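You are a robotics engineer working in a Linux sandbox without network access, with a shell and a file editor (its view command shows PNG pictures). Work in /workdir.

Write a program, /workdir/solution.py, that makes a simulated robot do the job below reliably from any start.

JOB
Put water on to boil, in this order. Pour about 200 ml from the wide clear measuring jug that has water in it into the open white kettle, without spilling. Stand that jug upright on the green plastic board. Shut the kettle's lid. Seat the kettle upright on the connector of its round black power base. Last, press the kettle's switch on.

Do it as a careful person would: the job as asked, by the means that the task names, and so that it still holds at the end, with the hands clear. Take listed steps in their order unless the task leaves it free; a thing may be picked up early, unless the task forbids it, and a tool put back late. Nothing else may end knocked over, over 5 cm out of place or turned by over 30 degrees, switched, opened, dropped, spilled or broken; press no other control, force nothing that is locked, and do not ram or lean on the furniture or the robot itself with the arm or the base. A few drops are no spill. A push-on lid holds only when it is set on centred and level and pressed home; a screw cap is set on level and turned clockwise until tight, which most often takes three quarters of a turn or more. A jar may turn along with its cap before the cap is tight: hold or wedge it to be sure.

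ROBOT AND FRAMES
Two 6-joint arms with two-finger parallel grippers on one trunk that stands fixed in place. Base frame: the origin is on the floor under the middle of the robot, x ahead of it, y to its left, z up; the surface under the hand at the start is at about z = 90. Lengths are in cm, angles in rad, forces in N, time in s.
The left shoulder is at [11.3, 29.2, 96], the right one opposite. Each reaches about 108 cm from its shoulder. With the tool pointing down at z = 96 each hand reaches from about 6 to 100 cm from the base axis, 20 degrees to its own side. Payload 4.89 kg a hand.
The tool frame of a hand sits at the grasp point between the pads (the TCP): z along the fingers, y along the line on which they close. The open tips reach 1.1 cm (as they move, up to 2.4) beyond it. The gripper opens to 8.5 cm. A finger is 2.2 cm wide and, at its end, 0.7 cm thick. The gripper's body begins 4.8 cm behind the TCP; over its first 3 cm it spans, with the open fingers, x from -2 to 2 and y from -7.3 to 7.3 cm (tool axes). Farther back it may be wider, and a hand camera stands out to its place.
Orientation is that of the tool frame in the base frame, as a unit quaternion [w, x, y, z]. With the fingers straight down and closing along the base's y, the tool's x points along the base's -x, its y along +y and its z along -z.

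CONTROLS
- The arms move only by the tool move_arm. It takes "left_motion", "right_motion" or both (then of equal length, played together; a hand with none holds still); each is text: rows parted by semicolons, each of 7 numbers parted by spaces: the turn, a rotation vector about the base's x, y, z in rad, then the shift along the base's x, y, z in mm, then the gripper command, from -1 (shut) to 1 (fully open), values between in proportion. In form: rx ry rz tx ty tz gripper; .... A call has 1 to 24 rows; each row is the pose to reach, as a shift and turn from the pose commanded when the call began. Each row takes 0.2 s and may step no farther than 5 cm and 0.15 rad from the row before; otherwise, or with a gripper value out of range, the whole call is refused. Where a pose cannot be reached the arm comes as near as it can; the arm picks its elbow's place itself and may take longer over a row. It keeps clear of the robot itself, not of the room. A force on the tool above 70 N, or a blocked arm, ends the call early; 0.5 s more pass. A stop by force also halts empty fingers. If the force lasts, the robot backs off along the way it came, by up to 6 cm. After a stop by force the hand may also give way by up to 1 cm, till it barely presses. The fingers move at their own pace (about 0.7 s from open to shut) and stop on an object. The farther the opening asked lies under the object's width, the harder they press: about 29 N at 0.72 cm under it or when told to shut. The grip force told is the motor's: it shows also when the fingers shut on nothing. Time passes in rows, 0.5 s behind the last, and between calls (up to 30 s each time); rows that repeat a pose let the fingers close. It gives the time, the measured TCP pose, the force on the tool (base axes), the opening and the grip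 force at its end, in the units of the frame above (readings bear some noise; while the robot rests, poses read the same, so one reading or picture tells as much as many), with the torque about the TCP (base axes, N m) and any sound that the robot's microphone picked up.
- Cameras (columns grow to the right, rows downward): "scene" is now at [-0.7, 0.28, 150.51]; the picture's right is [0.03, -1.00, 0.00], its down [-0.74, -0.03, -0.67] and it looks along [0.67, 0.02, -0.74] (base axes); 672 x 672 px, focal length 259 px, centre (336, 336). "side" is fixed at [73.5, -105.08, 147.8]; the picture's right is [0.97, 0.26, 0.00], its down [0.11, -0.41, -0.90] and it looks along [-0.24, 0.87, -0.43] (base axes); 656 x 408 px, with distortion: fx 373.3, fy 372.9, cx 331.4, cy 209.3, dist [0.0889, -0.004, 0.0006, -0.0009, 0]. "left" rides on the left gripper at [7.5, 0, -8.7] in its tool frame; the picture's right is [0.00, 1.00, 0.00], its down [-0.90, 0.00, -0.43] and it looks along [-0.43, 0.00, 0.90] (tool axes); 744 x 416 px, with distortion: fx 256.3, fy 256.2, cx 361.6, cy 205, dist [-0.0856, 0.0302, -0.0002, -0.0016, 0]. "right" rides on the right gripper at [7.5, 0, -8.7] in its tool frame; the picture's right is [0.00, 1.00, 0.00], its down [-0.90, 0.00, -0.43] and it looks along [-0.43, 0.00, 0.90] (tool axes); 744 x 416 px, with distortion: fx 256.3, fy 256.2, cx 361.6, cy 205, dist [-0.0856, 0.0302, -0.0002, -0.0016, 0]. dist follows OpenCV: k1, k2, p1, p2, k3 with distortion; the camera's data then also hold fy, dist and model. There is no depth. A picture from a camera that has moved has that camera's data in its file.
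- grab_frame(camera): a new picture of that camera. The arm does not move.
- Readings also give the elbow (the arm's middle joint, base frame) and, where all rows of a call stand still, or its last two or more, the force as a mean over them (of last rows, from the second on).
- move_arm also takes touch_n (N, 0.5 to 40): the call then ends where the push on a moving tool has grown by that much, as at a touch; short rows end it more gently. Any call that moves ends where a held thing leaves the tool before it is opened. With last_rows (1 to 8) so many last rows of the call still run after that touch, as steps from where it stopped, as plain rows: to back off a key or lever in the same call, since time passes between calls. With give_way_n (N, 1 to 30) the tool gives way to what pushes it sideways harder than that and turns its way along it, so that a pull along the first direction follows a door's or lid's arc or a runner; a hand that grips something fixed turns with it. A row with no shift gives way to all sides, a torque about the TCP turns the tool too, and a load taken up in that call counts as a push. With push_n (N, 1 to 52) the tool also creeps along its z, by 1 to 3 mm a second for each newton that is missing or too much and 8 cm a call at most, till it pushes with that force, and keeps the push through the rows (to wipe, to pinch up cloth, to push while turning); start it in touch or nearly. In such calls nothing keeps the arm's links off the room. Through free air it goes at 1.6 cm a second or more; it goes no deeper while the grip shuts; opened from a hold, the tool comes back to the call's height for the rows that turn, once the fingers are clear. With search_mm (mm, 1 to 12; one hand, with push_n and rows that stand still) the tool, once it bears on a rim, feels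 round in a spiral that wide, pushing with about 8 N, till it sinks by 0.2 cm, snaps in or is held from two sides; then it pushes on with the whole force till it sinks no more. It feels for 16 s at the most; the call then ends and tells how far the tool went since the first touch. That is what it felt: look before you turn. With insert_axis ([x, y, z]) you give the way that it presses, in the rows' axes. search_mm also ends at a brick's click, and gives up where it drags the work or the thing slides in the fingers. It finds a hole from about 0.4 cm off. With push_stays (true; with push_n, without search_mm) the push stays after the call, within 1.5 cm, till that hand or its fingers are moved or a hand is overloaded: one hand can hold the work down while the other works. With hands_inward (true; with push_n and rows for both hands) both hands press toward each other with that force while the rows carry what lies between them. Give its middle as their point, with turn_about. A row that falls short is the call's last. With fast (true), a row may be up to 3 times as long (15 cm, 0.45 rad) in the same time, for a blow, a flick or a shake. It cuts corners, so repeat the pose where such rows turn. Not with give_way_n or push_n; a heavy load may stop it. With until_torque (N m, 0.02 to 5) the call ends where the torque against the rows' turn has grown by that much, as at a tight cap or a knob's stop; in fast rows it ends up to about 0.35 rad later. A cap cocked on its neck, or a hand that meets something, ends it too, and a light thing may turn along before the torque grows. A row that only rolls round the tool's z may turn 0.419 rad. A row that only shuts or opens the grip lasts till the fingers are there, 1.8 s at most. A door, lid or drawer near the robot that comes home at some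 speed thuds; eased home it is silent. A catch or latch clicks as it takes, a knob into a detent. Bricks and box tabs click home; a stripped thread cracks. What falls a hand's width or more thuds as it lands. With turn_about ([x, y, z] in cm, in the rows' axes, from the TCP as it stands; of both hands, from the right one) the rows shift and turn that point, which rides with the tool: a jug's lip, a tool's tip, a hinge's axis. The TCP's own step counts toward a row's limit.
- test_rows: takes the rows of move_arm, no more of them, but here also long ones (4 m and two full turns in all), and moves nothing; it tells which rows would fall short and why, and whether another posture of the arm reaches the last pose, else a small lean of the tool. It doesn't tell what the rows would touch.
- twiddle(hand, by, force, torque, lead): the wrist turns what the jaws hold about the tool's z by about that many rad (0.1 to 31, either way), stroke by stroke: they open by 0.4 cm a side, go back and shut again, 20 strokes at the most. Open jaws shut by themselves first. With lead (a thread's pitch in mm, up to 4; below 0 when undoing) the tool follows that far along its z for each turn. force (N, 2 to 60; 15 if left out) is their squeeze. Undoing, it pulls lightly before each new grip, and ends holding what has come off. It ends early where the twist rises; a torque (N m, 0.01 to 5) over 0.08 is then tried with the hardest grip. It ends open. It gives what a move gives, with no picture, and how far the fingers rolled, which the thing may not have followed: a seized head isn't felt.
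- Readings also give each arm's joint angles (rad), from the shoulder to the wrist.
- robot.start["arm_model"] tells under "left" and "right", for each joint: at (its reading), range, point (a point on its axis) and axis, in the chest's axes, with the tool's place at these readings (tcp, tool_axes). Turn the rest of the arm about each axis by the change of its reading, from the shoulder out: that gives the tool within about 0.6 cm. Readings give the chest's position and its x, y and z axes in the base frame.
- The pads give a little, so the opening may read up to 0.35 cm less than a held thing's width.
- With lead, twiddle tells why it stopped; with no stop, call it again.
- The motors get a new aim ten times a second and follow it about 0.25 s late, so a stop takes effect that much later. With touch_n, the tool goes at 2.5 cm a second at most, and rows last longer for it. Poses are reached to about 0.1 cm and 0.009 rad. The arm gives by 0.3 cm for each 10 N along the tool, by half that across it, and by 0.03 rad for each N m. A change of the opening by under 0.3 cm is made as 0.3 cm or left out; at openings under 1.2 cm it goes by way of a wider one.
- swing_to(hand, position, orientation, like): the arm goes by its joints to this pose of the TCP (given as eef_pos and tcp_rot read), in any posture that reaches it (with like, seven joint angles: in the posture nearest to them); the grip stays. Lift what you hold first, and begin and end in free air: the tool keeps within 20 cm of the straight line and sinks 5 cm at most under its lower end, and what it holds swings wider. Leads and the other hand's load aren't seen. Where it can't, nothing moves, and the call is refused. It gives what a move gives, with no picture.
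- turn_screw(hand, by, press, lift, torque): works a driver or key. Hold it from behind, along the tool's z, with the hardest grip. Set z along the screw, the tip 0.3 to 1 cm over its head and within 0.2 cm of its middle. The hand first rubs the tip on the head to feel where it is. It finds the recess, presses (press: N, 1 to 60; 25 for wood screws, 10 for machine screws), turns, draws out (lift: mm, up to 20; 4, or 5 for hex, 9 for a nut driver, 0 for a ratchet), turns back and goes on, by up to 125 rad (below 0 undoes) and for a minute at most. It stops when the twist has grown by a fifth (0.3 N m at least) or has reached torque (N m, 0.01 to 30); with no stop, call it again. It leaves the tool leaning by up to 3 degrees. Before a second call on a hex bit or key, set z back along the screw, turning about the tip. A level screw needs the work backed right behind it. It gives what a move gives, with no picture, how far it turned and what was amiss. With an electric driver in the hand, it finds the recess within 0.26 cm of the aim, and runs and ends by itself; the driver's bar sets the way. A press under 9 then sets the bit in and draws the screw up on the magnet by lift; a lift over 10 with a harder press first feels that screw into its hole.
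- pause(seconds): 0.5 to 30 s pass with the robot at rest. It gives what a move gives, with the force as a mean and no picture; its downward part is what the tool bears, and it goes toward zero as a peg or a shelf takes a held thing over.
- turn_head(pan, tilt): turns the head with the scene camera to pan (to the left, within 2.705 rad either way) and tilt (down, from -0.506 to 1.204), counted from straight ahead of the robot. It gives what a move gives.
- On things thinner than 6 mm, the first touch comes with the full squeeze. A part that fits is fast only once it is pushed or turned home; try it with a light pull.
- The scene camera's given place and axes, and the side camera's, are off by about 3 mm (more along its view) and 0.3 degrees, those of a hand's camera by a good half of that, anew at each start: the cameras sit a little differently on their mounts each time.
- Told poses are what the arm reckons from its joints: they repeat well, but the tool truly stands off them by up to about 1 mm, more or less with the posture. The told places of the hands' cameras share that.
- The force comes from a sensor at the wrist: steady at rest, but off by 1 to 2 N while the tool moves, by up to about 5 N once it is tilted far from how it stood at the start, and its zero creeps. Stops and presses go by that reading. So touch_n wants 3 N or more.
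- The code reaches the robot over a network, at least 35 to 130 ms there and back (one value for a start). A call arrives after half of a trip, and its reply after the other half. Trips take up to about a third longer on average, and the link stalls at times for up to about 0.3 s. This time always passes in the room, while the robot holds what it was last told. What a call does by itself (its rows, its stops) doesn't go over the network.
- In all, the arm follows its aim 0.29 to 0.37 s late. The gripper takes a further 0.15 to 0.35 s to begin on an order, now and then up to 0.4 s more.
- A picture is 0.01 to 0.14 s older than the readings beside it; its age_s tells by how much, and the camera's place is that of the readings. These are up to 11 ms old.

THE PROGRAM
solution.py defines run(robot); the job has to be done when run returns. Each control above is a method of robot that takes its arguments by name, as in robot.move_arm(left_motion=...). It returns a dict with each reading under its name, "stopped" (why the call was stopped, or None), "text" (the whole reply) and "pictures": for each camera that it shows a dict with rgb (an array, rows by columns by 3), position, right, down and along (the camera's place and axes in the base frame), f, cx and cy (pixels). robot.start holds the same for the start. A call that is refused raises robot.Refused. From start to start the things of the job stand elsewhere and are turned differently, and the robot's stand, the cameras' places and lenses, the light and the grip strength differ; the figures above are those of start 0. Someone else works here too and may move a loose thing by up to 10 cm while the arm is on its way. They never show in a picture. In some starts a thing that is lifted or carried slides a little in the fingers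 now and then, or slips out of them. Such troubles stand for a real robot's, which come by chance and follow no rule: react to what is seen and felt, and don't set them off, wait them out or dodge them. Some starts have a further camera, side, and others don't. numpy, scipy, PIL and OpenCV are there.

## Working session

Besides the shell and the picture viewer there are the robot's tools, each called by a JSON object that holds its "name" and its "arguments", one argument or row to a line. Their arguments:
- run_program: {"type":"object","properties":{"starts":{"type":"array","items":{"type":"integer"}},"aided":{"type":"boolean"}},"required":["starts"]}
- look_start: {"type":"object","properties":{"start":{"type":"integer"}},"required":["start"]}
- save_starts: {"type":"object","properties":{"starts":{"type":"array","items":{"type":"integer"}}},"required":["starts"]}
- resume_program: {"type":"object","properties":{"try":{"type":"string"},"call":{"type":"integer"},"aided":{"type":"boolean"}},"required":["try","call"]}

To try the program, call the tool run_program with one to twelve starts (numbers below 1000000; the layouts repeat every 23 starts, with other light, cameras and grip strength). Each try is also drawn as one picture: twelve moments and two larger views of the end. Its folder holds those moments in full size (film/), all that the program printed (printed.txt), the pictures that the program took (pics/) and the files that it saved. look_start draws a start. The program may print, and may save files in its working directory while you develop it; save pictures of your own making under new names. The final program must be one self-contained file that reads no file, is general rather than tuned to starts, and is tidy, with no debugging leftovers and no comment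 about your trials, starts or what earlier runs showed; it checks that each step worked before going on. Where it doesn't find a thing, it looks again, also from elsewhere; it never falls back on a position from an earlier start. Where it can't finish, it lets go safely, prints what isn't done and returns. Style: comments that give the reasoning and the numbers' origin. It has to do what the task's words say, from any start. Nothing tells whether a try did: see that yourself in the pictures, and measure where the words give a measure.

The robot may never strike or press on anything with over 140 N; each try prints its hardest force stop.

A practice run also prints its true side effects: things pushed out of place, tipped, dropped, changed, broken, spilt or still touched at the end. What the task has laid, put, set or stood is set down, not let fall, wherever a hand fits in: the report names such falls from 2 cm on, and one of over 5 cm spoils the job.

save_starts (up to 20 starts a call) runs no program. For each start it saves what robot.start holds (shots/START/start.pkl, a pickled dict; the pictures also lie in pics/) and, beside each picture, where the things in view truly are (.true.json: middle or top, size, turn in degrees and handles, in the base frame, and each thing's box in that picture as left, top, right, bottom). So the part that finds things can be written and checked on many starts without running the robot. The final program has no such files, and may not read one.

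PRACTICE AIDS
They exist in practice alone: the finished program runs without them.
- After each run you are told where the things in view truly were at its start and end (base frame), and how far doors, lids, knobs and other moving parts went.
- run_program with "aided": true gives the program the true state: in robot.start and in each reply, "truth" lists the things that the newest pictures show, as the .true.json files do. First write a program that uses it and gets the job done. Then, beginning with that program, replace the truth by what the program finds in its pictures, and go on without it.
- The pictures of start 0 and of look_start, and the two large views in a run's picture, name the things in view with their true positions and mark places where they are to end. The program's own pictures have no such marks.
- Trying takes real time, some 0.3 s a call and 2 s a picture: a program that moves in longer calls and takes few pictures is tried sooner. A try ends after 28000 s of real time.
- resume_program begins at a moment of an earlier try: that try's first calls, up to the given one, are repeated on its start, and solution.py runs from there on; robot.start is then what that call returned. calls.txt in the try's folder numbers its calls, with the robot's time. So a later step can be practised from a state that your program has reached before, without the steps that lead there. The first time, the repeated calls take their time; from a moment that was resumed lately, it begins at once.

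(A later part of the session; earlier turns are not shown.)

```bash
cd /workdir && cat src/c_things.py src/e_plans.py src/f_water.py
```

```text
# ---------------------------------------------------------------- the things
# Shapes were measured in close pictures taken from known camera poses. A thing's frame has its origin
# under its axis, x toward its handle and z up; so both vessels pour toward -x.
JUG_HEIGHT, JUG_RADIUS, JUG_FOOT, JUG_LIP = 14.45, 6.0, 5.03, np.array([-7.1, 0.0, 14.45])
KETTLE_HEIGHT, KETTLE_RADIUS, KETTLE_FOOT = 19.6, 6.0, 7.88
HINGE, LID_OPEN = np.array([6.05, 0.0, 19.8]), rad(82)
SWITCH_YAW = rad(-60)  # the switch is a lever at the foot, this far round from the handle
SWITCH = 11.3 * heading(SWITCH_YAW) + 2.6 * UP
BASE_RADIUS, BASE_HEIGHT, BASE_DISH, BASE_SEAT = 9.0, 2.25, 7.85, 1.6  # a dish with a sloping rim
BOARD_SIZE = np.array([38.0, 26.0, 1.1])

# A carried vessel as balls: rings round its body, then its spout, its handle and so on.
JUG_BALLS = np.vstack([
    *(np.c_[ring(r, z, 14), np.full(14, 0.5)] for r, z in ((4.6, 0.4), (4.9, 5), (5.2, 9.5), (5.6, 14))),
    balls((-5.2, 0, 11.5), (-6.6, 0, 14.1), 0.5, 3), balls((9.5, 0, 4), (9.5, 0, 13), 1.2, 4)])
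KETTLE_BALLS = np.vstack([
    *(np.c_[ring(r, z, 16), np.full(16, 0.6)] for r, z in ((7.1, 0.6), (6.7, 7), (6.1, 13), (5.4, 19.5))),
    balls((-7.4, 0, 19), (0, 0, 22), 0.8, 2), balls((8.5, 0, 3.9), (11.8, 0, 5), 1.3, 3),
    balls((12.3, 0, 7), (12.1, 0, 17), 1.3, 4), [[*(SWITCH - 0.4 * UP), 1.3]]])


def jug_obstacles(jug):
    return [cone(jug, JUG_FOOT, JUG_RADIUS, JUG_HEIGHT), box((-7, -1.2, 2.8), (10.4, 1.2, 14), jug)]


def lid_pose(kettle, angle):
    """The frame in the middle of the lid's underside."""
    return kettle @ pose(HINGE, (0, angle, 0)) @ pose((-HINGE[0], 0, 0))


def kettle_obstacles(kettle, lid_angle):
    lid = lid_pose(kettle, lid_angle)
    return [cone(kettle, KETTLE_FOOT + 0.1, KETTLE_RADIUS, KETTLE_HEIGHT),
            cone(lid @ pose((0, 0, -0.7)), 6.1, 6.1, 1.7), cone(lid, 2, 2, 2.9),
            box((-8, -1.5, 17), (0, 1.5, 19.6), kettle), box((0, -1.2, 2.7), (13.6, 1.2, 19.2), kettle),
            box((0, -1.5, 0), (12.8, 1.5, 3), kettle @ upright((0, 0, 0), SWITCH_YAW))]


def kitchen_obstacles(corner):
    """The room, measured from the counter's back left corner, and the robot's own trunk."""
    blocks = [
        ((-77, -300, -90), (0, 0, 0)),  # counter
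        ((-48, -300, 0), (-35.8, 0, 9.8)), ((-48, -300, 0), (-28, 0, 2.4)),  # the row of mugs and cutlery
        ((-36, -300, 0), (-31, -83, 8)), ((-33, -300, 0), (-22, -90, 8)),  # crockery and food behind it
        ((-22, -300, 0), (0, -93, 30)),  # pitcher and bottles
        ((-28, -42, 0), (0, 0, 40)),  # paper towels and the like in the corner
        ((-28.5, -46, 4), (-17, -42, 12)), ((-18.3, -54.4, 21), (-15.7, -42, 37)),  # the blender's dial and handle
        ((-33.5, -60, 51.3), (0, 0, 200)), ((-37.5, -38, 54), (0, -22, 90)),  # wall cupboard, its handles
        ((0, -300, -90), (50, 100, 200)),  # wall
        ((-60, -300, 0), (0, -150, 38))]  # sink, tap and drying rack
    return [box(low, high, pose(corner)) for low, high in blocks] + [
        cone(pose(corner + (-17, -42.2, 0)), 8.6, 7.4, 39),  # blender
        cone(pose(corner + (-29, -58.2, 0)), 3.2, 3.2, 5),  # timer
        box((-30, -55, 0), (22, 55, 81)), cone(pose((-9, 0, 0)), 3, 3, 150), box((-13, -9, 148), (4, 9, 165))]


# ---------------------------------------------------------------- plans
APPROACH = 9.0  # the fingers come in straight from this far
OPENING = 4.5  # leaves a good centimetre on each side of a handle
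LIFT = 3.0
STEEPEST = rad(84)  # at this tilt the jug is all but empty
SAFE = 0.7  # the least clearance: what the arm's model and a sighting may be off together


def handle_grip(wall, z, pitch, roll):
    """The top bar of a handle between the pads, the finger tips against the wall below it.

    The tips then bear the weight's turning moment, which the pads' friction alone would not hold.
    Nearly shut, they reach 2.3 cm beyond the TCP, and their corners lie 1.1 cm to its side.
    """
    return tool_pose((wall + 2.3 * np.cos(pitch) + 1.1 * np.sin(pitch), 0, z), np.pi, pitch, roll)


@dataclass(eq=False)
class Thing:
    name: str
    outline: callable
    find: callable
    channel: callable
    top: float  # the height at which the cameras aim


@dataclass(eq=False)
class Vessel(Thing):
    balls: np.ndarray
    bar: float  # the handle's width as the gripper reads it
    lean: float  # its tilt while it is carried high
    grips: list  # the best first


# Tipped by 30 degrees the jug hangs right under the hand, and the hand points nearly straight down, so it
# can turn the jug anywhere. Only from some 700 ml on would that spill.
JUG = Vessel("the jug", jug_outline, find_vessel, brightness, 12, JUG_BALLS, 2.15, rad(30),
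             [handle_grip(5.65, 12.6, rad(pitch), 0) for pitch in (65, 55, 75, 47)])
# The steeper the fingers, the better they hold the kettle's 12 N; the flatter, the farther the arm reaches.
# The camera goes under the hand, where it shows the kettle's foot and stays clear of the cupboard.
KETTLE = Vessel("the kettle", kettle_outline, find_vessel, brightness, 15, KETTLE_BALLS, 2.3, 0.0,
                [handle_grip(5.85, 16.15, rad(pitch), np.pi) for pitch in (73, 76, 70, 80, 67, 63, 59)])
BOARD = Thing("the board", board_outline, find_board, greenness, 0)
BASE = Thing("the power base", base_outline, find_base, brightness, 2)


def room_for(hand, path, opening, obstacles, touched=()):
    """The arm's clearance along a path of the tool; far below zero if it cannot follow the path."""
    q = inverse(hand, path)
    return -99 if q is None else arm_clearance(hand, q, opening, obstacles, touched)


def drawn_back(tool):
    """Back along the fingers, but rising by 45 degrees at least: a grip that has slid may be nearly level."""
    x, y, z = -tool[:3, 2]
    return shifted(tool, APPROACH * unit(np.array([x, y, max(z, np.hypot(x, y))])))


def room_to_take(hand, at, grip, obstacles):
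    """Clearance for coming in and lifting; the same holds for setting down and drawing back."""
    tool = at @ grip
    return room_for(hand, line(drawn_back(tool), tool, shifted(tool, LIFT * UP)), OPENING, obstacles)


def room_to_carry(hand, vessel, path, grip, obstacles):
    room = room_for(hand, path @ grip, vessel.bar, obstacles)
    return room if room < -9 else min(room, clearance(obstacles, placed(path, vessel.balls[:, :3]), vessel.balls[:, 3]))


def tracks(a, b, height, bypass):
    """Corner points of ways from a to b at a height: straight, round the point `bypass`, or by the front."""
    def raised(*points):
        return np.array([a, *((x, y, height) for x, y, _ in points), b])

    yield raised(a, b)
    if bypass is not None:
        first, last = (np.arctan2(*(p - bypass)[1::-1]) for p in (a, b))
        short = wrap(last - first)
        for sweep, radius in itertools.product((short, short - 2 * np.pi * np.sign(short)), (18, 24)):
            yield raised(*(bypass + radius * heading(first + sweep * np.linspace(0.2, 0.9, 6))))
    elif abs(a[0] - b[0]) > 15:
        # The gap at the wall is entered and left by the front, on a slope, to stay under the cupboard.
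        for short, side in itertools.product((5, 12), (0, 8)):
            lane = np.array([(min(28, abs(a[0] - b[0])), side, 0), (short, side / 2, 0)])
            yield raised(a, *(b - lane)) if b[0] > a[0] else raised(*(a - lane[::-1]), b)


def skimming(track, obstacles):
    """The track, brought down to just over the counter wherever that is bare for 9.5 cm around."""
    at = np.vstack([track[0], polyline(track, 2.0), track[-1]])
    bare = np.min([distance(at * (1, 1, 0) + (COUNTER + 10) * UP) for distance in obstacles], 0) > 9.5
    bare[[0, -1]] = False
    least = np.where(bare, COUNTER + LIFT + 1, at[:, 2])
    at[1:-1, 2] = (least - 2 * np.linalg.norm(at[1:-1, None, :2] - at[:, :2], axis=2)).max(1)  # slopes of 2 in 1
    return at


def sag(tilt):
    """How far the edge of a tipped vessel's foot is below its middle."""
    return JUG_FOOT * np.sin(np.asarray(tilt))[..., None] * UP


def routes(start, goal, lean, obstacles, bypass):
    """Paths of a held vessel between two poses, turning either way: (cost, path), the cheapest first.

    A jug that slips stays standing if it is upright and low. So it is carried like that as far as it can
    be, and tipped by `lean` as it rises. It turns while low, all along, or while high; if the arm can do
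    none of these, it is tipped all the way.
    """
    a, b = (T[:3, 3] - sag(tilt_of(T)) for T in (start, goal))
    options = [(0, np.array([a, b]))]
    # The mugs are up to 9.8 cm high. The lower way leaves little room for a slide, so it costs more.
    for dearer, height in ((0, 14.5), (20, 11.5)):
        options += [(dearer, track) for track in tracks(a, b, COUNTER + height, bypass)]
    turn = wrap(yaw_of(goal) - yaw_of(start))
    found = [(0, line(start, goal))] if within(start, goal, 12, 35) else []
    for dearer, track in options:
        track = skimming(track, obstacles) if lean else track
        steps = np.r_[0, np.linalg.norm(np.diff(track, axis=0), axis=1) + 1e-6]
        high = np.clip((track[:, 2] - COUNTER - 8) / 5, 0, 1)
        manners = [(high, 1 - high), (high, 1), (high, high), (high * 0 + 1, 1)] if lean else [(high * 0, 1)]
        for (tipped, turning), sweep in itertools.product(manners, (turn, turn - 2 * np.pi * np.sign(turn))):
            turns = steps * (turning + 1e-6)
            turns *= sweep / turns.sum()
            marks = np.cumsum(np.maximum(steps / 2.5, np.abs(turns) / 0.1))
            even = np.linspace(0, marks[-1], int(marks[-1]) + 2)
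            *at, yaw, tilt = (np.interp(even, marks, part) for part in (*track.T, np.cumsum(turns), lean * tipped))
            # The tipped part counts double. What slips beyond the front edge, near x = 35, falls to the floor.
            cost = dearer + (steps + 10 * np.abs(turns)) @ (1 + tipped) + 4 * max(0, 39 - track[:, 0].min())
            found.append((cost, leaning(np.transpose(at) + sag(tilt), yaw_of(start) + yaw, tilt)))
    return sorted(found, key=lambda route: route[0])


def tightness(room):
    """What little clearance costs, in centimetres of detour."""
    return 10 * max(0, 2.5 - room) + 100 * max(0, 1.3 - room)


def best_route(hand, vessel, start, goal, grip, obstacles, bypass=None):
    """The cheapest route with room enough: (cost, path), or None."""
    best = None
    # After a slide the start itself may be tight; then the route must only not be tighter.
    needed = np.clip(room_to_carry(hand, vessel, start[None], grip, obstacles) - 0.2, -3, SAFE)
    for cost, path in routes(start, goal, vessel.lean, obstacles, bypass):
        if best and cost > best[0] - 15:
            break
        if inverse(hand, path @ grip) is not None:
            path = np.concatenate([line(start, path[0])[:-1], path, line(path[-1], goal)[1:]])
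            room = room_to_carry(hand, vessel, path, grip, obstacles)
            if room >= needed and (not best or cost + tightness(room) < best[0]):
                best = cost + tightness(room), path
    return best


def pour_path(kettle, yaw, tilts, wet):
    """Jug poses for these tilts. From the tilt `wet` on, the lip stays over the kettle's mouth.

    The stream leaves the lip forward by about 1.5 cm, so the lip stands that far short of the middle.
    Below `wet` the jug draws back, as its body would else swing down into the kettle.
    """
    dry = np.maximum(0, 1 - tilts / wet)[:, None]
    # The jug's underside falls away from the lip, and has to pass over the kettle's spout.
    height = 2.2 + np.maximum(0, 5.0 / np.tan(np.maximum(tilts, wet)) - 0.8)[:, None]
    lip = kettle[:3, 3] + (1.5 + 14 * dry) * heading(yaw) + (KETTLE_HEIGHT + height + 2 * dry) * UP
    return leaning(lip, yaw, tilts) @ pose(-JUG_LIP)


def cheapest(options):
    return min(options, key=lambda option: option[0], default=None)


def plan_pour(hand, start, grip, kettle, wet, obstacles):
    """The cheapest way to bring the held jug to the kettle and pour: (cost, yaw, route), or None."""
    found = []
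    # The open lid stands at the handle's side, so the jug comes from the side of the spout.
    for yaw in yaw_of(kettle) + np.pi + rad(np.arange(-44, 45, 11)):
        pour = pour_path(kettle, yaw, np.linspace(JUG.lean, STEEPEST, 15), wet)
        room = room_to_carry(hand, JUG, pour, grip, obstacles)
        route = room >= SAFE and best_route(hand, JUG, start, pour[0], grip, obstacles, kettle[:3, 3])
        if route:
            found.append((route[0] + tightness(room) + 200, yaw, route[1]))  # pouring counts as two metres' way
    return cheapest(found)


def plan_set_down(hand, vessel, start, grip, goals, obstacles, bypass=None, usable=None):
    """The cheapest route to just over one of the goals (cost, pose): (cost, goal, route), or None."""
    best = None
    bounds = [cost + np.linalg.norm((goal - start)[:2, 3]) + 10 * abs(wrap(yaw_of(goal) - yaw_of(start)))
              for cost, goal in goals]
    for k in np.argsort(bounds):
        cost, goal = goals[k]
        if best and bounds[k] > best[0] - 30:
            break
        room = room_to_take(hand, goal, grip, obstacles)
        route = room >= SAFE and best_route(hand, vessel, start, shifted(goal, LIFT * UP), grip, obstacles, bypass)
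        if route:
            cost += route[0] + tightness(room)
            if (not best or cost < best[0]) and (not usable or usable(goal)):
                best = cost, goal, route[1]
    return best


def board_spots(board):
    """Places for the jug: the board's middle, or along it, yet short of the grip hole at one end."""
    return [(5 * abs(along), upright(point(board, (along, 0, 0)), yaw))
            for along in (0, -4, 4, -8, 8) for yaw in rad(np.arange(0, 360, 15))]


def base_spots(base):
    """The kettle on its base, with both its handle and its switch turned toward the robot."""
    return [upright(point(base, BASE_SEAT * UP), rad(yaw)) for yaw in (200, 190, 210, 180, 220, 170, 230)]


def counter_spots(corner, near):
    """Places in the counter's free front strip, for setting a vessel down on the way."""
    return [(abs(aside), upright((corner[0] - 64, near[1, 3] + aside, COUNTER), yaw))
            for aside in (0, -7, 7, -14, 14, -28, 28, 42) for yaw in rad(np.arange(0, 360, 30))
            if near[1, 3] + aside < corner[1] - 15]


def fingertip_paths(tips, facing, pitches):
    """Tool paths that lead the lowest corner of the shut fingers along these points; the plainest first."""
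    paths = []
    for turn, pitch, roll in itertools.product((0, 20, -30, 40, 60, -60, 80), pitches, (180, 0, 90, -90, 135, -135)):
        tool = tool_pose((0, 0, 0), facing + rad(turn), rad(pitch), rad(roll))
        # Together the tips measure 2.2 by 1.4 cm, and end 2.4 cm beyond the TCP.
        corner = point(tool, (*np.clip(-4 * tool[2, :2], -1, 1) * (1.0, 0.6), 2.4))
        paths.append(line(*(shifted(tool, tip - corner) for tip in tips)))
    return paths


def lid_paths(kettle):
    """From behind the open lid, along the arc of a point between its knob and its edge, till it falls."""
    tips = [point(kettle @ pose(HINGE, (0, angle, 0)), (-9.1, 0, 0)) for angle in rad([114, 90, 75, 60])]
    return fingertip_paths([tips[0] + 5 * UP, *tips], yaw_of(kettle) + np.pi, (80, 60))


def lid_pressing_paths(kettle):
    """Down on the shut lid, beside its knob."""
    tip = point(kettle, (-2.6, 2.6, KETTLE_HEIGHT))
    return fingertip_paths([tip + 6 * UP, tip], yaw_of(kettle) + np.pi, (85, 70))


def switch_paths(kettle):
    """Down on the switch and through its travel. The fingers slant in, since the kettle is right behind it."""
    tip, yaw = point(kettle, SWITCH), yaw_of(kettle) + SWITCH_YAW
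    return fingertip_paths([tip + 4 * UP + heading(yaw), tip + 1.5 * UP, tip - 2.2 * UP], yaw + np.pi, (70, 60, 80, 50))


def views(hand, target, distance, elevations):
    """Joint angles from which the hand's camera looks at a point, with the camera's places."""
    for elevation, azimuth, roll in itertools.product(rad(elevations), rad(np.arange(0, 360, 30)), (0, np.pi)):
        eye = target + distance * (np.cos(elevation) * heading(azimuth) + np.sin(elevation) * UP)
        q = inverse(hand, camera_pose(eye, target, azimuth + roll))
        if q is not None:
            yield q[0], eye


# ---------------------------------------------------------------- the water
# The wrist's force sensor drifts by as much as 200 ml weigh, so the water is measured by sight. The inside
# of the jug is a cone on a flat floor; the water fills it up to a level plane. Its sizes are taken from
# close pictures and checked by weighing.
JUG_FLOOR, JUG_BORE, JUG_TAPER = 0.5, 4.85, 0.062  # the floor's height, the radius at z = 0 and its growth
JUG_CREST = np.array([-6.35, 0.0, JUG_HEIGHT])  # the flow ends when the water is level with this point
VOLUMES = np.arange(10, 500, 2.0)  # the millilitres that are tried against a picture


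def volume_below(up, level):
    """The millilitres in the jug below the plane `up` . p = level, summed over thin slices."""
    z, thickness = np.linspace(JUG_FLOOR, JUG_HEIGHT, 200, endpoint=False, retstep=True)
    z += thickness / 2
    radius = JUG_BORE + JUG_TAPER * z
    chord = np.clip((up[2] * z - level) / (np.hypot(up[0], up[1]) * radius + 1e-9), -1, 1)
    return (radius ** 2 * (np.arccos(chord) - chord * np.sqrt(1 - chord ** 2))).sum() * thickness


def retained(tilt):
    """What stays in the jug at a tilt: all that lies below the crest of its spout."""
    up = leaning((0, 0, 0), 0, tilt)[2, :3]
    return volume_below(up, up @ JUG_CREST)


def tilt_for(volume):
    tilts = rad(np.arange(90, 0, -1))
    return np.interp(volume, [retained(tilt) for tilt in tilts], tilts)


def shore_outline(eye, up, level):
    """Where the water meets the wall, as far as it is seen through the jug's mouth."""
    spoke = ring(1, 0, 90)
    slope = spoke @ up
    z = (level - JUG_BORE * slope) / (up[2] + JUG_TAPER * slope)
    rows = edge((JUG_BORE + JUG_TAPER * z)[:, None] * spoke + z[:, None] * UP, EITHER)
    crossing = rows[:, :3] + (eye - rows[:, :3]) * ((JUG_HEIGHT - z) / (eye[2] - z))[:, None]
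    return rows[(z > JUG_FLOOR + 0.8) & (np.hypot(crossing[:, 0], crossing[:, 1]) < JUG_RADIUS - 0.6)]


def shore_ratings(jug, picture):
    """How well the picture of the tipped jug shows a shore line for each of the VOLUMES."""
    # One pixel makes 13 ml, so the jug's pose has to come from this very picture.
    jug = refine(jug_outline, jug, [picture], (0.2, 0.1, 0.2, 0.01, 0.015, 0.01), pivot=JUG_HEIGHT * UP)[0]
    up = jug[2, :3]
    levels = np.linspace(-5, 12, 100)
    levels = np.interp(VOLUMES, [volume_below(up, level) for level in levels], levels)
    return np.array([matcher(partial(shore_outline, up=up, level=level), jug, [picture], 1.0)(jug[None])[0]
                     for level in levels])


def volume_shown(ratings):
    """The shore is a thin dark line, so it may give two peaks; the outer one is where the water ends."""
    peaks = ratings >= np.maximum(np.roll(ratings, 1), np.roll(ratings, -1))
    return VOLUMES[peaks & (ratings > 0.9 * ratings.max())].max()
```

```bash
cd /workdir && cat src/g_job.py
```

```text
# ---------------------------------------------------------------- the robot in the kitchen
# Clutter rates up to about 0.12 on the mean, and sums to 11 above that at most; a thing in view to 20 or more.
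CLUTTER, SURE = 0.12, 12
# Where a hand waits, as joint angles: high, and out of the way of the other arm and the head's camera.
PARKED = {"left": np.array([-0.55, -0.45, 1.35, 0.9, np.pi / 2, 0]),
          "right": np.array([-1.0, 0.0, 1.15, 1.15, np.pi / 2, 0])}


def stayed(was, now):
    """Whether two sightings agree as well as those of different cameras do."""
    return within(was, now, 1.5, 12)


class Worker:
    """Knows where things are, finds them anew, and takes, carries and sets down the vessels."""

    def __init__(self, robot):
        self.link = Link(robot)
        self.left, self.right = Arm(self.link, "left"), Arm(self.link, "right")
        self.corner = None
        self.at = {}  # the things' poses, as last seen
        self.lid_angle = LID_OPEN
        self.holder = self.held = None  # the arm and its vessel
        self.grip = self.taken = None  # the tool's pose in that vessel: now, and as it was taken

    # ------------------------------------------------------------ moving
    def other(self, arm):
        return self.right if arm is self.left else self.left

    def free_arms(self, near):
        arms = (self.left, self.right) if near[1] > -12 else (self.right, self.left)
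        return [arm for arm in arms if arm is not self.holder]

    def obstacles(self, but=None):
        found = kitchen_obstacles(self.corner)
        for vessel, shape, height in ((JUG, jug_obstacles, 15),
                                      (KETTLE, partial(kettle_obstacles, lid_angle=self.lid_angle), 32)):
            if vessel not in self.at:  # then it may stand anywhere along the front
                found.append(box((-77, -150, 0), (-48, 0, height), pose(self.corner)))
            elif vessel is not but:
                found += shape(self.at[vessel])
        return found

    def obstacles_now(self, arm):
        return self.obstacles() + [cluster(*self.other(arm).body())]

    def obstacles_at_work(self, arm, vessel):
        """What is in the way of an arm that handles a vessel; the other arm will be parked by then."""
        hand = self.other(arm).hand
        centres, radii = arm_balls(hand, PARKED[hand][None], 8.5)
        return self.obstacles(vessel) + [cluster(centres[0], radii)]

    def travel(self, arm, goal):
        """Move an empty hand to these joint angles, round everything known."""
        way = plan_way(arm.hand, arm.joints, goal, arm.opening, self.obstacles_now(arm))
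        if way is None or not arm.follow(forward(arm.hand, way)[0]):
            raise Upset(f"the {arm.hand} arm has no free way")

    def park(self, arm):
        if np.abs(arm.joints - PARKED[arm.hand]).max() > 0.05:
            self.travel(arm, PARKED[arm.hand])

    def reach(self, arm, tool):
        goal = inverse(arm.hand, tool)
        if goal is None:
            raise Upset(f"the {arm.hand} arm cannot reach there")
        self.park(self.other(arm))
        self.travel(arm, goal[0])

    # ------------------------------------------------------------ seeing
    def picture(self, camera, reply):
        screens = [self.left.body(), self.right.body()]
        if self.held and camera != self.holder.hand:
            axis = np.linspace(5 * UP, self.held.top * UP, 3)
            screens.append((placed(self.at[self.held], axis), np.full(3, 7.0)))
        return Picture(reply["pictures"][camera], [np.concatenate(part) for part in zip(*screens)])

    def look(self, camera):
        return self.picture(camera, self.link.call("grab_frame", camera=camera))

    def look_from(self, arm, target, distance, elevations, unlike=()):
        """A picture of a point from the nearest free place away from the earlier ones; none if there is none."""
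        obstacles = self.obstacles_now(arm)
        options = sorted(views(arm.hand, target, distance, elevations),
                         key=lambda view: effort(view[0] - arm.joints))
        for q, eye in options:
            sight = np.linspace(eye, target + ring(5, 0, 6), 12)[:7]
            if (all(np.linalg.norm(eye - picture.eye) > distance / 2 for picture in unlike)
                    and clearance(obstacles, sight, 0) > 0
                    and arm_clearance(arm.hand, q[None], 8.5, obstacles) > 3):
                self.travel(arm, q)
                if arm.opening < OPENING:  # shut fingers stand in the middle of the picture
                    arm.grip(OPENING)
                return [self.look(arm.hand)]
        return []

    def outline(self, thing):
        return partial(kettle_outline, lid_angle=self.lid_angle) if thing is KETTLE else thing.outline

    def region(self, thing):
        """Two corners of where to search: the gap at the wall for the power base, else the counter's front."""
        return self.corner[:2] - (((26, 100), (6, 45)) if thing is BASE else ((76, 140), (48, 10)))

    def at_the_back(self, thing):
        return self.at[thing][0, 3] > self.corner[0] - 33

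    def spot(self, thing, pictures, anywhere=False):
        """A standing thing's pose if the pictures leave no doubt of it, else None."""
        outline = self.outline(thing)
        support = partial(evidence, outline, pictures=pictures, channel=thing.channel)
        if anywhere:
            at = thing.find(outline, *self.region(thing), COUNTER + BOARD_SIZE[2] * (thing is BOARD), pictures)[0]
        else:
            # Someone may have moved it by 10 cm. The base, and the kettle on it, may also stand askew.
            was, askew = self.at[thing], self.at_the_back(thing)
            at = thing.find(outline, was[:2, 3] - 12, was[:2, 3] + 12, was[2, 3], pictures)[0]
            spread = (0.4, 0.4, 0.3 * askew, 0.04 * askew, 0.04 * askew, 0.04 * (thing is not BASE))
            still = refine(outline, was, pictures, spread, thing.channel)[0]
            at = at if support(at) > support(still) + 3 else still
        return at if support(at, clutter=CLUTTER) > SURE else None

    def locate(self, thing, pictures):
        """Find a standing thing. While in doubt, look from elsewhere: at its last place, then all over."""
        low, high = self.region(thing)
        aims = [(point(self.at[thing], thing.top * UP), False)] * 2 if thing in self.at else []
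        aims += [(np.r_[low + (0.5, share) * (high - low), COUNTER + thing.top], True) for share in (0.5, 0.25, 0.75)]
        looks = ((aim, anywhere, arm) for aim, anywhere in aims for arm in self.free_arms(aim))
        found = self.spot(thing, pictures, thing not in self.at) if pictures else None
        while found is None:
            aim, anywhere, arm = next(looks, (None,) * 3)
            if arm is None:
                raise Unfinished(f"{thing.name} cannot be found standing")
            more = self.look_from(arm, aim, 38, (80, 65, 50), pictures)
            if more:
                pictures = pictures + more
                # The head's camera is too far from the base to tell it from the stone.
                found = self.spot(thing, more if thing is BASE else more + [self.look("scene")], anywhere)
        self.at[thing] = found

    def look_closely(self, thing):
        """Find a thing anew from close above. The head's picture helps to tell which way it is turned."""
        aim = point(self.at[thing], thing.top * UP)
        close = []
        for (distance, elevations), arm in itertools.product(((32, (75, 60)), (40, (60, 45))), self.free_arms(aim)):
            close = close or self.look_from(arm, aim, distance, elevations)
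        self.locate(thing, close + [self.look("scene")])
        if close and not self.at_the_back(thing):
            # The hand's camera alone gives the place best, and in the terms of its own arm.
            polished, rated = refine(self.outline(thing), self.at[thing], close, (0.4, 0.4, 0, 0, 0, 0), thing.channel)
            if rated > 0.2:
                self.at[thing] = polished

    def watch(self, thing, pictures, must_see=False):
        """Make sure that the thing which the held vessel is bound for is still there."""
        was, seen = self.at[thing], self.spot(thing, pictures)
        if must_see if seen is None else not stayed(was, seen):
            self.look_closely(thing)
            self.park(self.other(self.holder))
            if not stayed(was, self.at[thing]):
                raise Upset(f"{thing.name} has been moved")

    def holds(self):
        return self.held is not None and abs(self.holder.read("gripper_width") - self.held.bar) < 0.7

    def sound(self):
        """Whether the handle is still so deep between the pads that the finger tips can brace the vessel."""
        return within(self.taken, self.grip, 1.1, 12)

    def check_hold(self):
        """Make sure of the held vessel, and measure how it now sits in the fingers. Gives the picture."""
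        arm, vessel = self.holder, self.held
        picture = self.look(arm.hand)
        if not self.holds():
            raise Upset(f"{vessel.name} has slipped out of the fingers")
        at, rated = find_held(self.outline(vessel), arm.pose @ np.linalg.inv(self.grip), self.grip[:3, 3], picture)
        if rated > 0.2:
            grip = np.linalg.inv(at) @ arm.pose
            # A small change is the measure's own scatter, which the mean of old and new lessens.
            self.grip = blend(self.grip, grip, 0.5) if within(self.grip, grip, 0.25, 1.5) else grip
        self.at[vessel] = arm.pose @ np.linalg.inv(self.grip)
        return picture

    # ------------------------------------------------------------ handling
    def take(self, vessel, arm, grip):
        arm.grip(OPENING)
        was = self.at[vessel]
        self.reach(arm, backed(was @ grip, APPROACH))
        self.locate(vessel, [self.look(arm.hand)])
        if not stayed(was, self.at[vessel]):
            raise Upset(f"{vessel.name} has been moved")
        tool = self.at[vessel] @ grip
        self.reach(arm, backed(tool, APPROACH))
        arm.go(tool, step=0.5, touch_n=6)
        seen, rated = refine(self.outline(vessel), self.at[vessel], [self.look(arm.hand)], (0.2, 0.2, 0, 0, 0, 0.02))
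        if rated < CLUTTER or gap(arm.pose, seen @ grip)[0] > 0.8 or abs(arm.grip(0) - vessel.bar) > 0.4:
            self.let_go(arm)
            raise Upset(f"the fingers have missed the handle of {vessel.name}")
        self.holder, self.held = arm, vessel
        self.grip = self.taken = np.linalg.inv(seen) @ arm.pose
        self.lead(line(seen, shifted(seen, LIFT * UP)), step=0.7)
        self.check_hold()
        if not self.sound():
            raise Upset(f"{vessel.name} has slid in the fingers")

    def lead(self, path, step=2.0, turn=0.08):
        """Lead the held vessel along a path; gently, so that the water stays calm and the grip holds."""
        arm, vessel = self.holder, self.held
        arrived = arm.follow(np.concatenate([arm.pose[None], path[1:] @ self.grip]), step, turn)
        self.at[vessel] = arm.pose @ np.linalg.inv(self.grip)
        if not self.holds():
            raise Upset(f"{vessel.name} has slipped out of the fingers")
        if not arrived:
            raise Upset(f"the arm has stopped short with {vessel.name}")

    def carry(self, route, bound_for=None):
        """Follow a route in stretches of about 20 cm, with a look at the grip and the goal after each."""
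        planned = self.grip
        for first, last in itertools.pairwise(np.linspace(0, len(route) - 1, len(route) // 9 + 2).astype(int)):
            self.lead(route[first:last + 1])
            picture = self.check_hold()
            if not within(planned, self.grip, 0.5, 4):
                raise Upset(f"{self.held.name} has slid in the fingers")
            if bound_for:
                self.watch(bound_for, [self.look("scene"), picture], must_see=last == len(route) - 1)

    def let_go(self, arm):
        arm.grip(OPENING)
        self.holder = self.held = None
        arm.go(drawn_back(arm.pose), step=1.5)

    def set_down(self, goal, route, onto=None):
        self.carry(route, onto)
        self.lower(goal)

    def lower(self, goal):
        """Lower the held vessel until it bears, let go, and see that it stands."""
        vessel, arm = self.held, self.holder
        self.lead(line(self.at[vessel], shifted(goal, 2 * UP), shifted(goal, 1.2 * UP)), step=0.7)
        hanging = arm.read("contact_force")[2]
        # The kettle's first touch may be on the rim or the cord; with most of its weight on it, it settles.
        arm.go(shifted(goal, -1.0 * UP) @ self.grip, step=0.12, touch_n=9 if vessel is KETTLE else 5)
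        self.at[vessel] = arm.pose @ np.linalg.inv(self.grip)
        if self.holds() and not self.link.reply["stopped"] and arm.read("contact_force")[2] < hanging + 2.5:
            raise Upset(f"nothing bears {vessel.name}")
        self.let_go(arm)
        self.at[vessel] = goal
        self.locate(vessel, [self.look(arm.hand)])

    def on_board(self, at, margin):
        """Whether a pose is over the board, at least this far from its edges."""
        return (np.abs(point(np.linalg.inv(self.at[BOARD]), at[:3, 3])[:2]) < BOARD_SIZE[:2] / 2 - margin).all()

    def stand_down(self):
        """Stand the held vessel right below where it is, if the counter or the board is bare there.

        If the arm cannot turn it upright, the hand keeps its slant, and the vessel pivots back in the fingers.
        """
        vessel, arm, at = self.held, self.holder, self.at[self.held]
        obstacles, over_board = self.obstacles_at_work(arm, vessel), self.on_board(at, 0)
        shifts = sorted(itertools.product(range(-10, 11, 2), repeat=2), key=np.linalg.norm)
        for pivot, shift in itertools.product((0, -tilt_of(at)), shifts):
            grip = pivoted(self.grip[:3, 3], pivot) @ self.grip
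            goal = upright((*at[:2, 3] + shift, COUNTER + BOARD_SIZE[2] * over_board), yaw_of(at))
            start, (depth, side, _) = arm.pose @ np.linalg.inv(grip), self.corner - goal[:3, 3]
            if (54 < depth < 71 and side > 9 and (self.on_board(goal, 7) if over_board else not self.on_board(goal, -8))
                    and room_to_take(arm.hand, goal, grip, obstacles) > 0
                    and room_to_carry(arm.hand, vessel, shifted(line(start, goal), 2 * UP), grip, obstacles) > 0):
                self.grip, self.at[vessel] = grip, start
                self.lower(goal)
                return

    def recover(self):
        """Draw the hand back from a vessel that has slipped out; it is to be searched for below."""
        if self.held and not self.holds():
            vessel, lost = self.held, self.at[self.held]
            rise = BASE_SEAT if self.at_the_back(vessel) else BOARD_SIZE[2] * self.on_board(lost, 0)
            self.at[vessel] = upright((*lost[:2, 3], COUNTER + rise), yaw_of(lost))
            self.let_go(self.holder)

    # ------------------------------------------------------------ planning
    # A plan is a function of the arm, the held vessel's pose and the grip: (cost, goal, route), or None.
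    def plan_to(self, vessel, goals, usable=None):
        def plan(arm, start, grip):
            bypass = self.at[KETTLE][:3, 3] if vessel is JUG else None
            obstacles = self.obstacles_at_work(arm, vessel)
            return plan_set_down(arm.hand, vessel, start, grip, goals, obstacles, bypass, usable)
        return plan

    def plan_aside(self, vessel, usable=None):
        spots = [spot for spot in counter_spots(self.corner, self.at[vessel]) if not self.on_board(spot[1], -9)]
        return self.plan_to(vessel, spots, usable)

    def choose_grip(self, vessel, at, plan, choices, then=None):
        """The first of the choices (arm, grip) that can take a standing vessel and go on by the plan; or None.

        One is preferred that still works if the grip turns out a little steeper, and also for the next plan.
        """
        fallback, lifted = None, shifted(at, LIFT * UP)
        for choice in choices:
            arm, grip = choice
            way = (room_to_take(arm.hand, at, grip, self.obstacles_at_work(arm, vessel)) >= SAFE
                   and plan(arm, lifted, grip))
            if (way and plan(arm, lifted, pivoted(grip[:3, 3], -rad(2), (0, 0, 0.3)) @ grip)
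                    and (not then or then(arm, way[2][-1], grip))):
                return choice
            fallback = fallback or way and choice
        return fallback

    def fetch(self, vessel, plan, then=None):
        """Get a vessel into a hand so that the plan works, and give its goal and route.

        If need be the vessel is first stood on the counter, where a hand can take it in a better way.
        """
        untried = list(itertools.product((self.left, self.right), vessel.grips))
        # Just to turn a vessel round, a grip with the camera on its other side will do too.
        any_grip = untried + [(arm, grip @ pose(turn=(0, 0, np.pi))) for arm, grip in untried]
        usable = partial(self.choose_grip, vessel, plan=plan, choices=untried)
        if self.held and not self.sound():
            self.stand_down()
        for _ in range(4):
            if not self.held:
                self.look_closely(vessel)
                at = self.at[vessel]
                choice = usable(at, then=then)
                untried[:] = [other for other in untried if other is not choice]
                choice = choice or self.choose_grip(vessel, at, self.plan_aside(vessel, usable), any_grip)
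                if not choice:
                    break
                self.take(vessel, *choice)
            holding = self.holder, self.at[vessel], self.grip
            way = plan(*holding)
            if way and self.sound():
                return way[1:]
            # A grip that has slid far is renewed, unless the goal is nearer than a place to do that.
            aside = self.plan_aside(vessel, usable)(*holding)
            if way and (not aside or way[0] < aside[0] + 30):
                return way[1:]
            if not aside:
                break
            self.set_down(*aside[1:])
        raise Unfinished(f"the arms have no way for {vessel.name}")

    def plan_poke(self, paths, kettle, lid_angles):
        """The best of these paths, on which only shut fingers meet the kettle: (cost, arm, path), or None."""
        touched = [part for angle in lid_angles for part in kettle_obstacles(kettle, angle)]
        options = []
        for arm in (self.left, self.right):
            obstacles = self.obstacles_at_work(arm, KETTLE)
            for rank, path in enumerate(paths):
                room = room_for(arm.hand, path, 0, obstacles, touched)
                if room >= 0:
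                    far = effort(inverse(arm.hand, path[0])[0] - arm.joints)
                    options.append((tightness(room) + 0.15 * rank + 3 * far, arm, path))
        return cheapest(options)

    def begin_poke(self, paths, lid_angles):
        """Bring shut fingers to the start of one of these paths at the kettle; gives the arm and the path."""
        was = self.at[KETTLE]
        way = self.plan_poke(paths, was, lid_angles)
        if not way:
            raise Unfinished("the fingers cannot get there")
        _, arm, path = way
        arm.grip(0)
        self.reach(arm, path[0])
        seen = self.spot(KETTLE, [self.look(arm.hand)])
        if seen is not None and not stayed(was, seen):
            self.at[KETTLE] = seen
            raise Upset("the kettle has been moved")
        return arm, path
```

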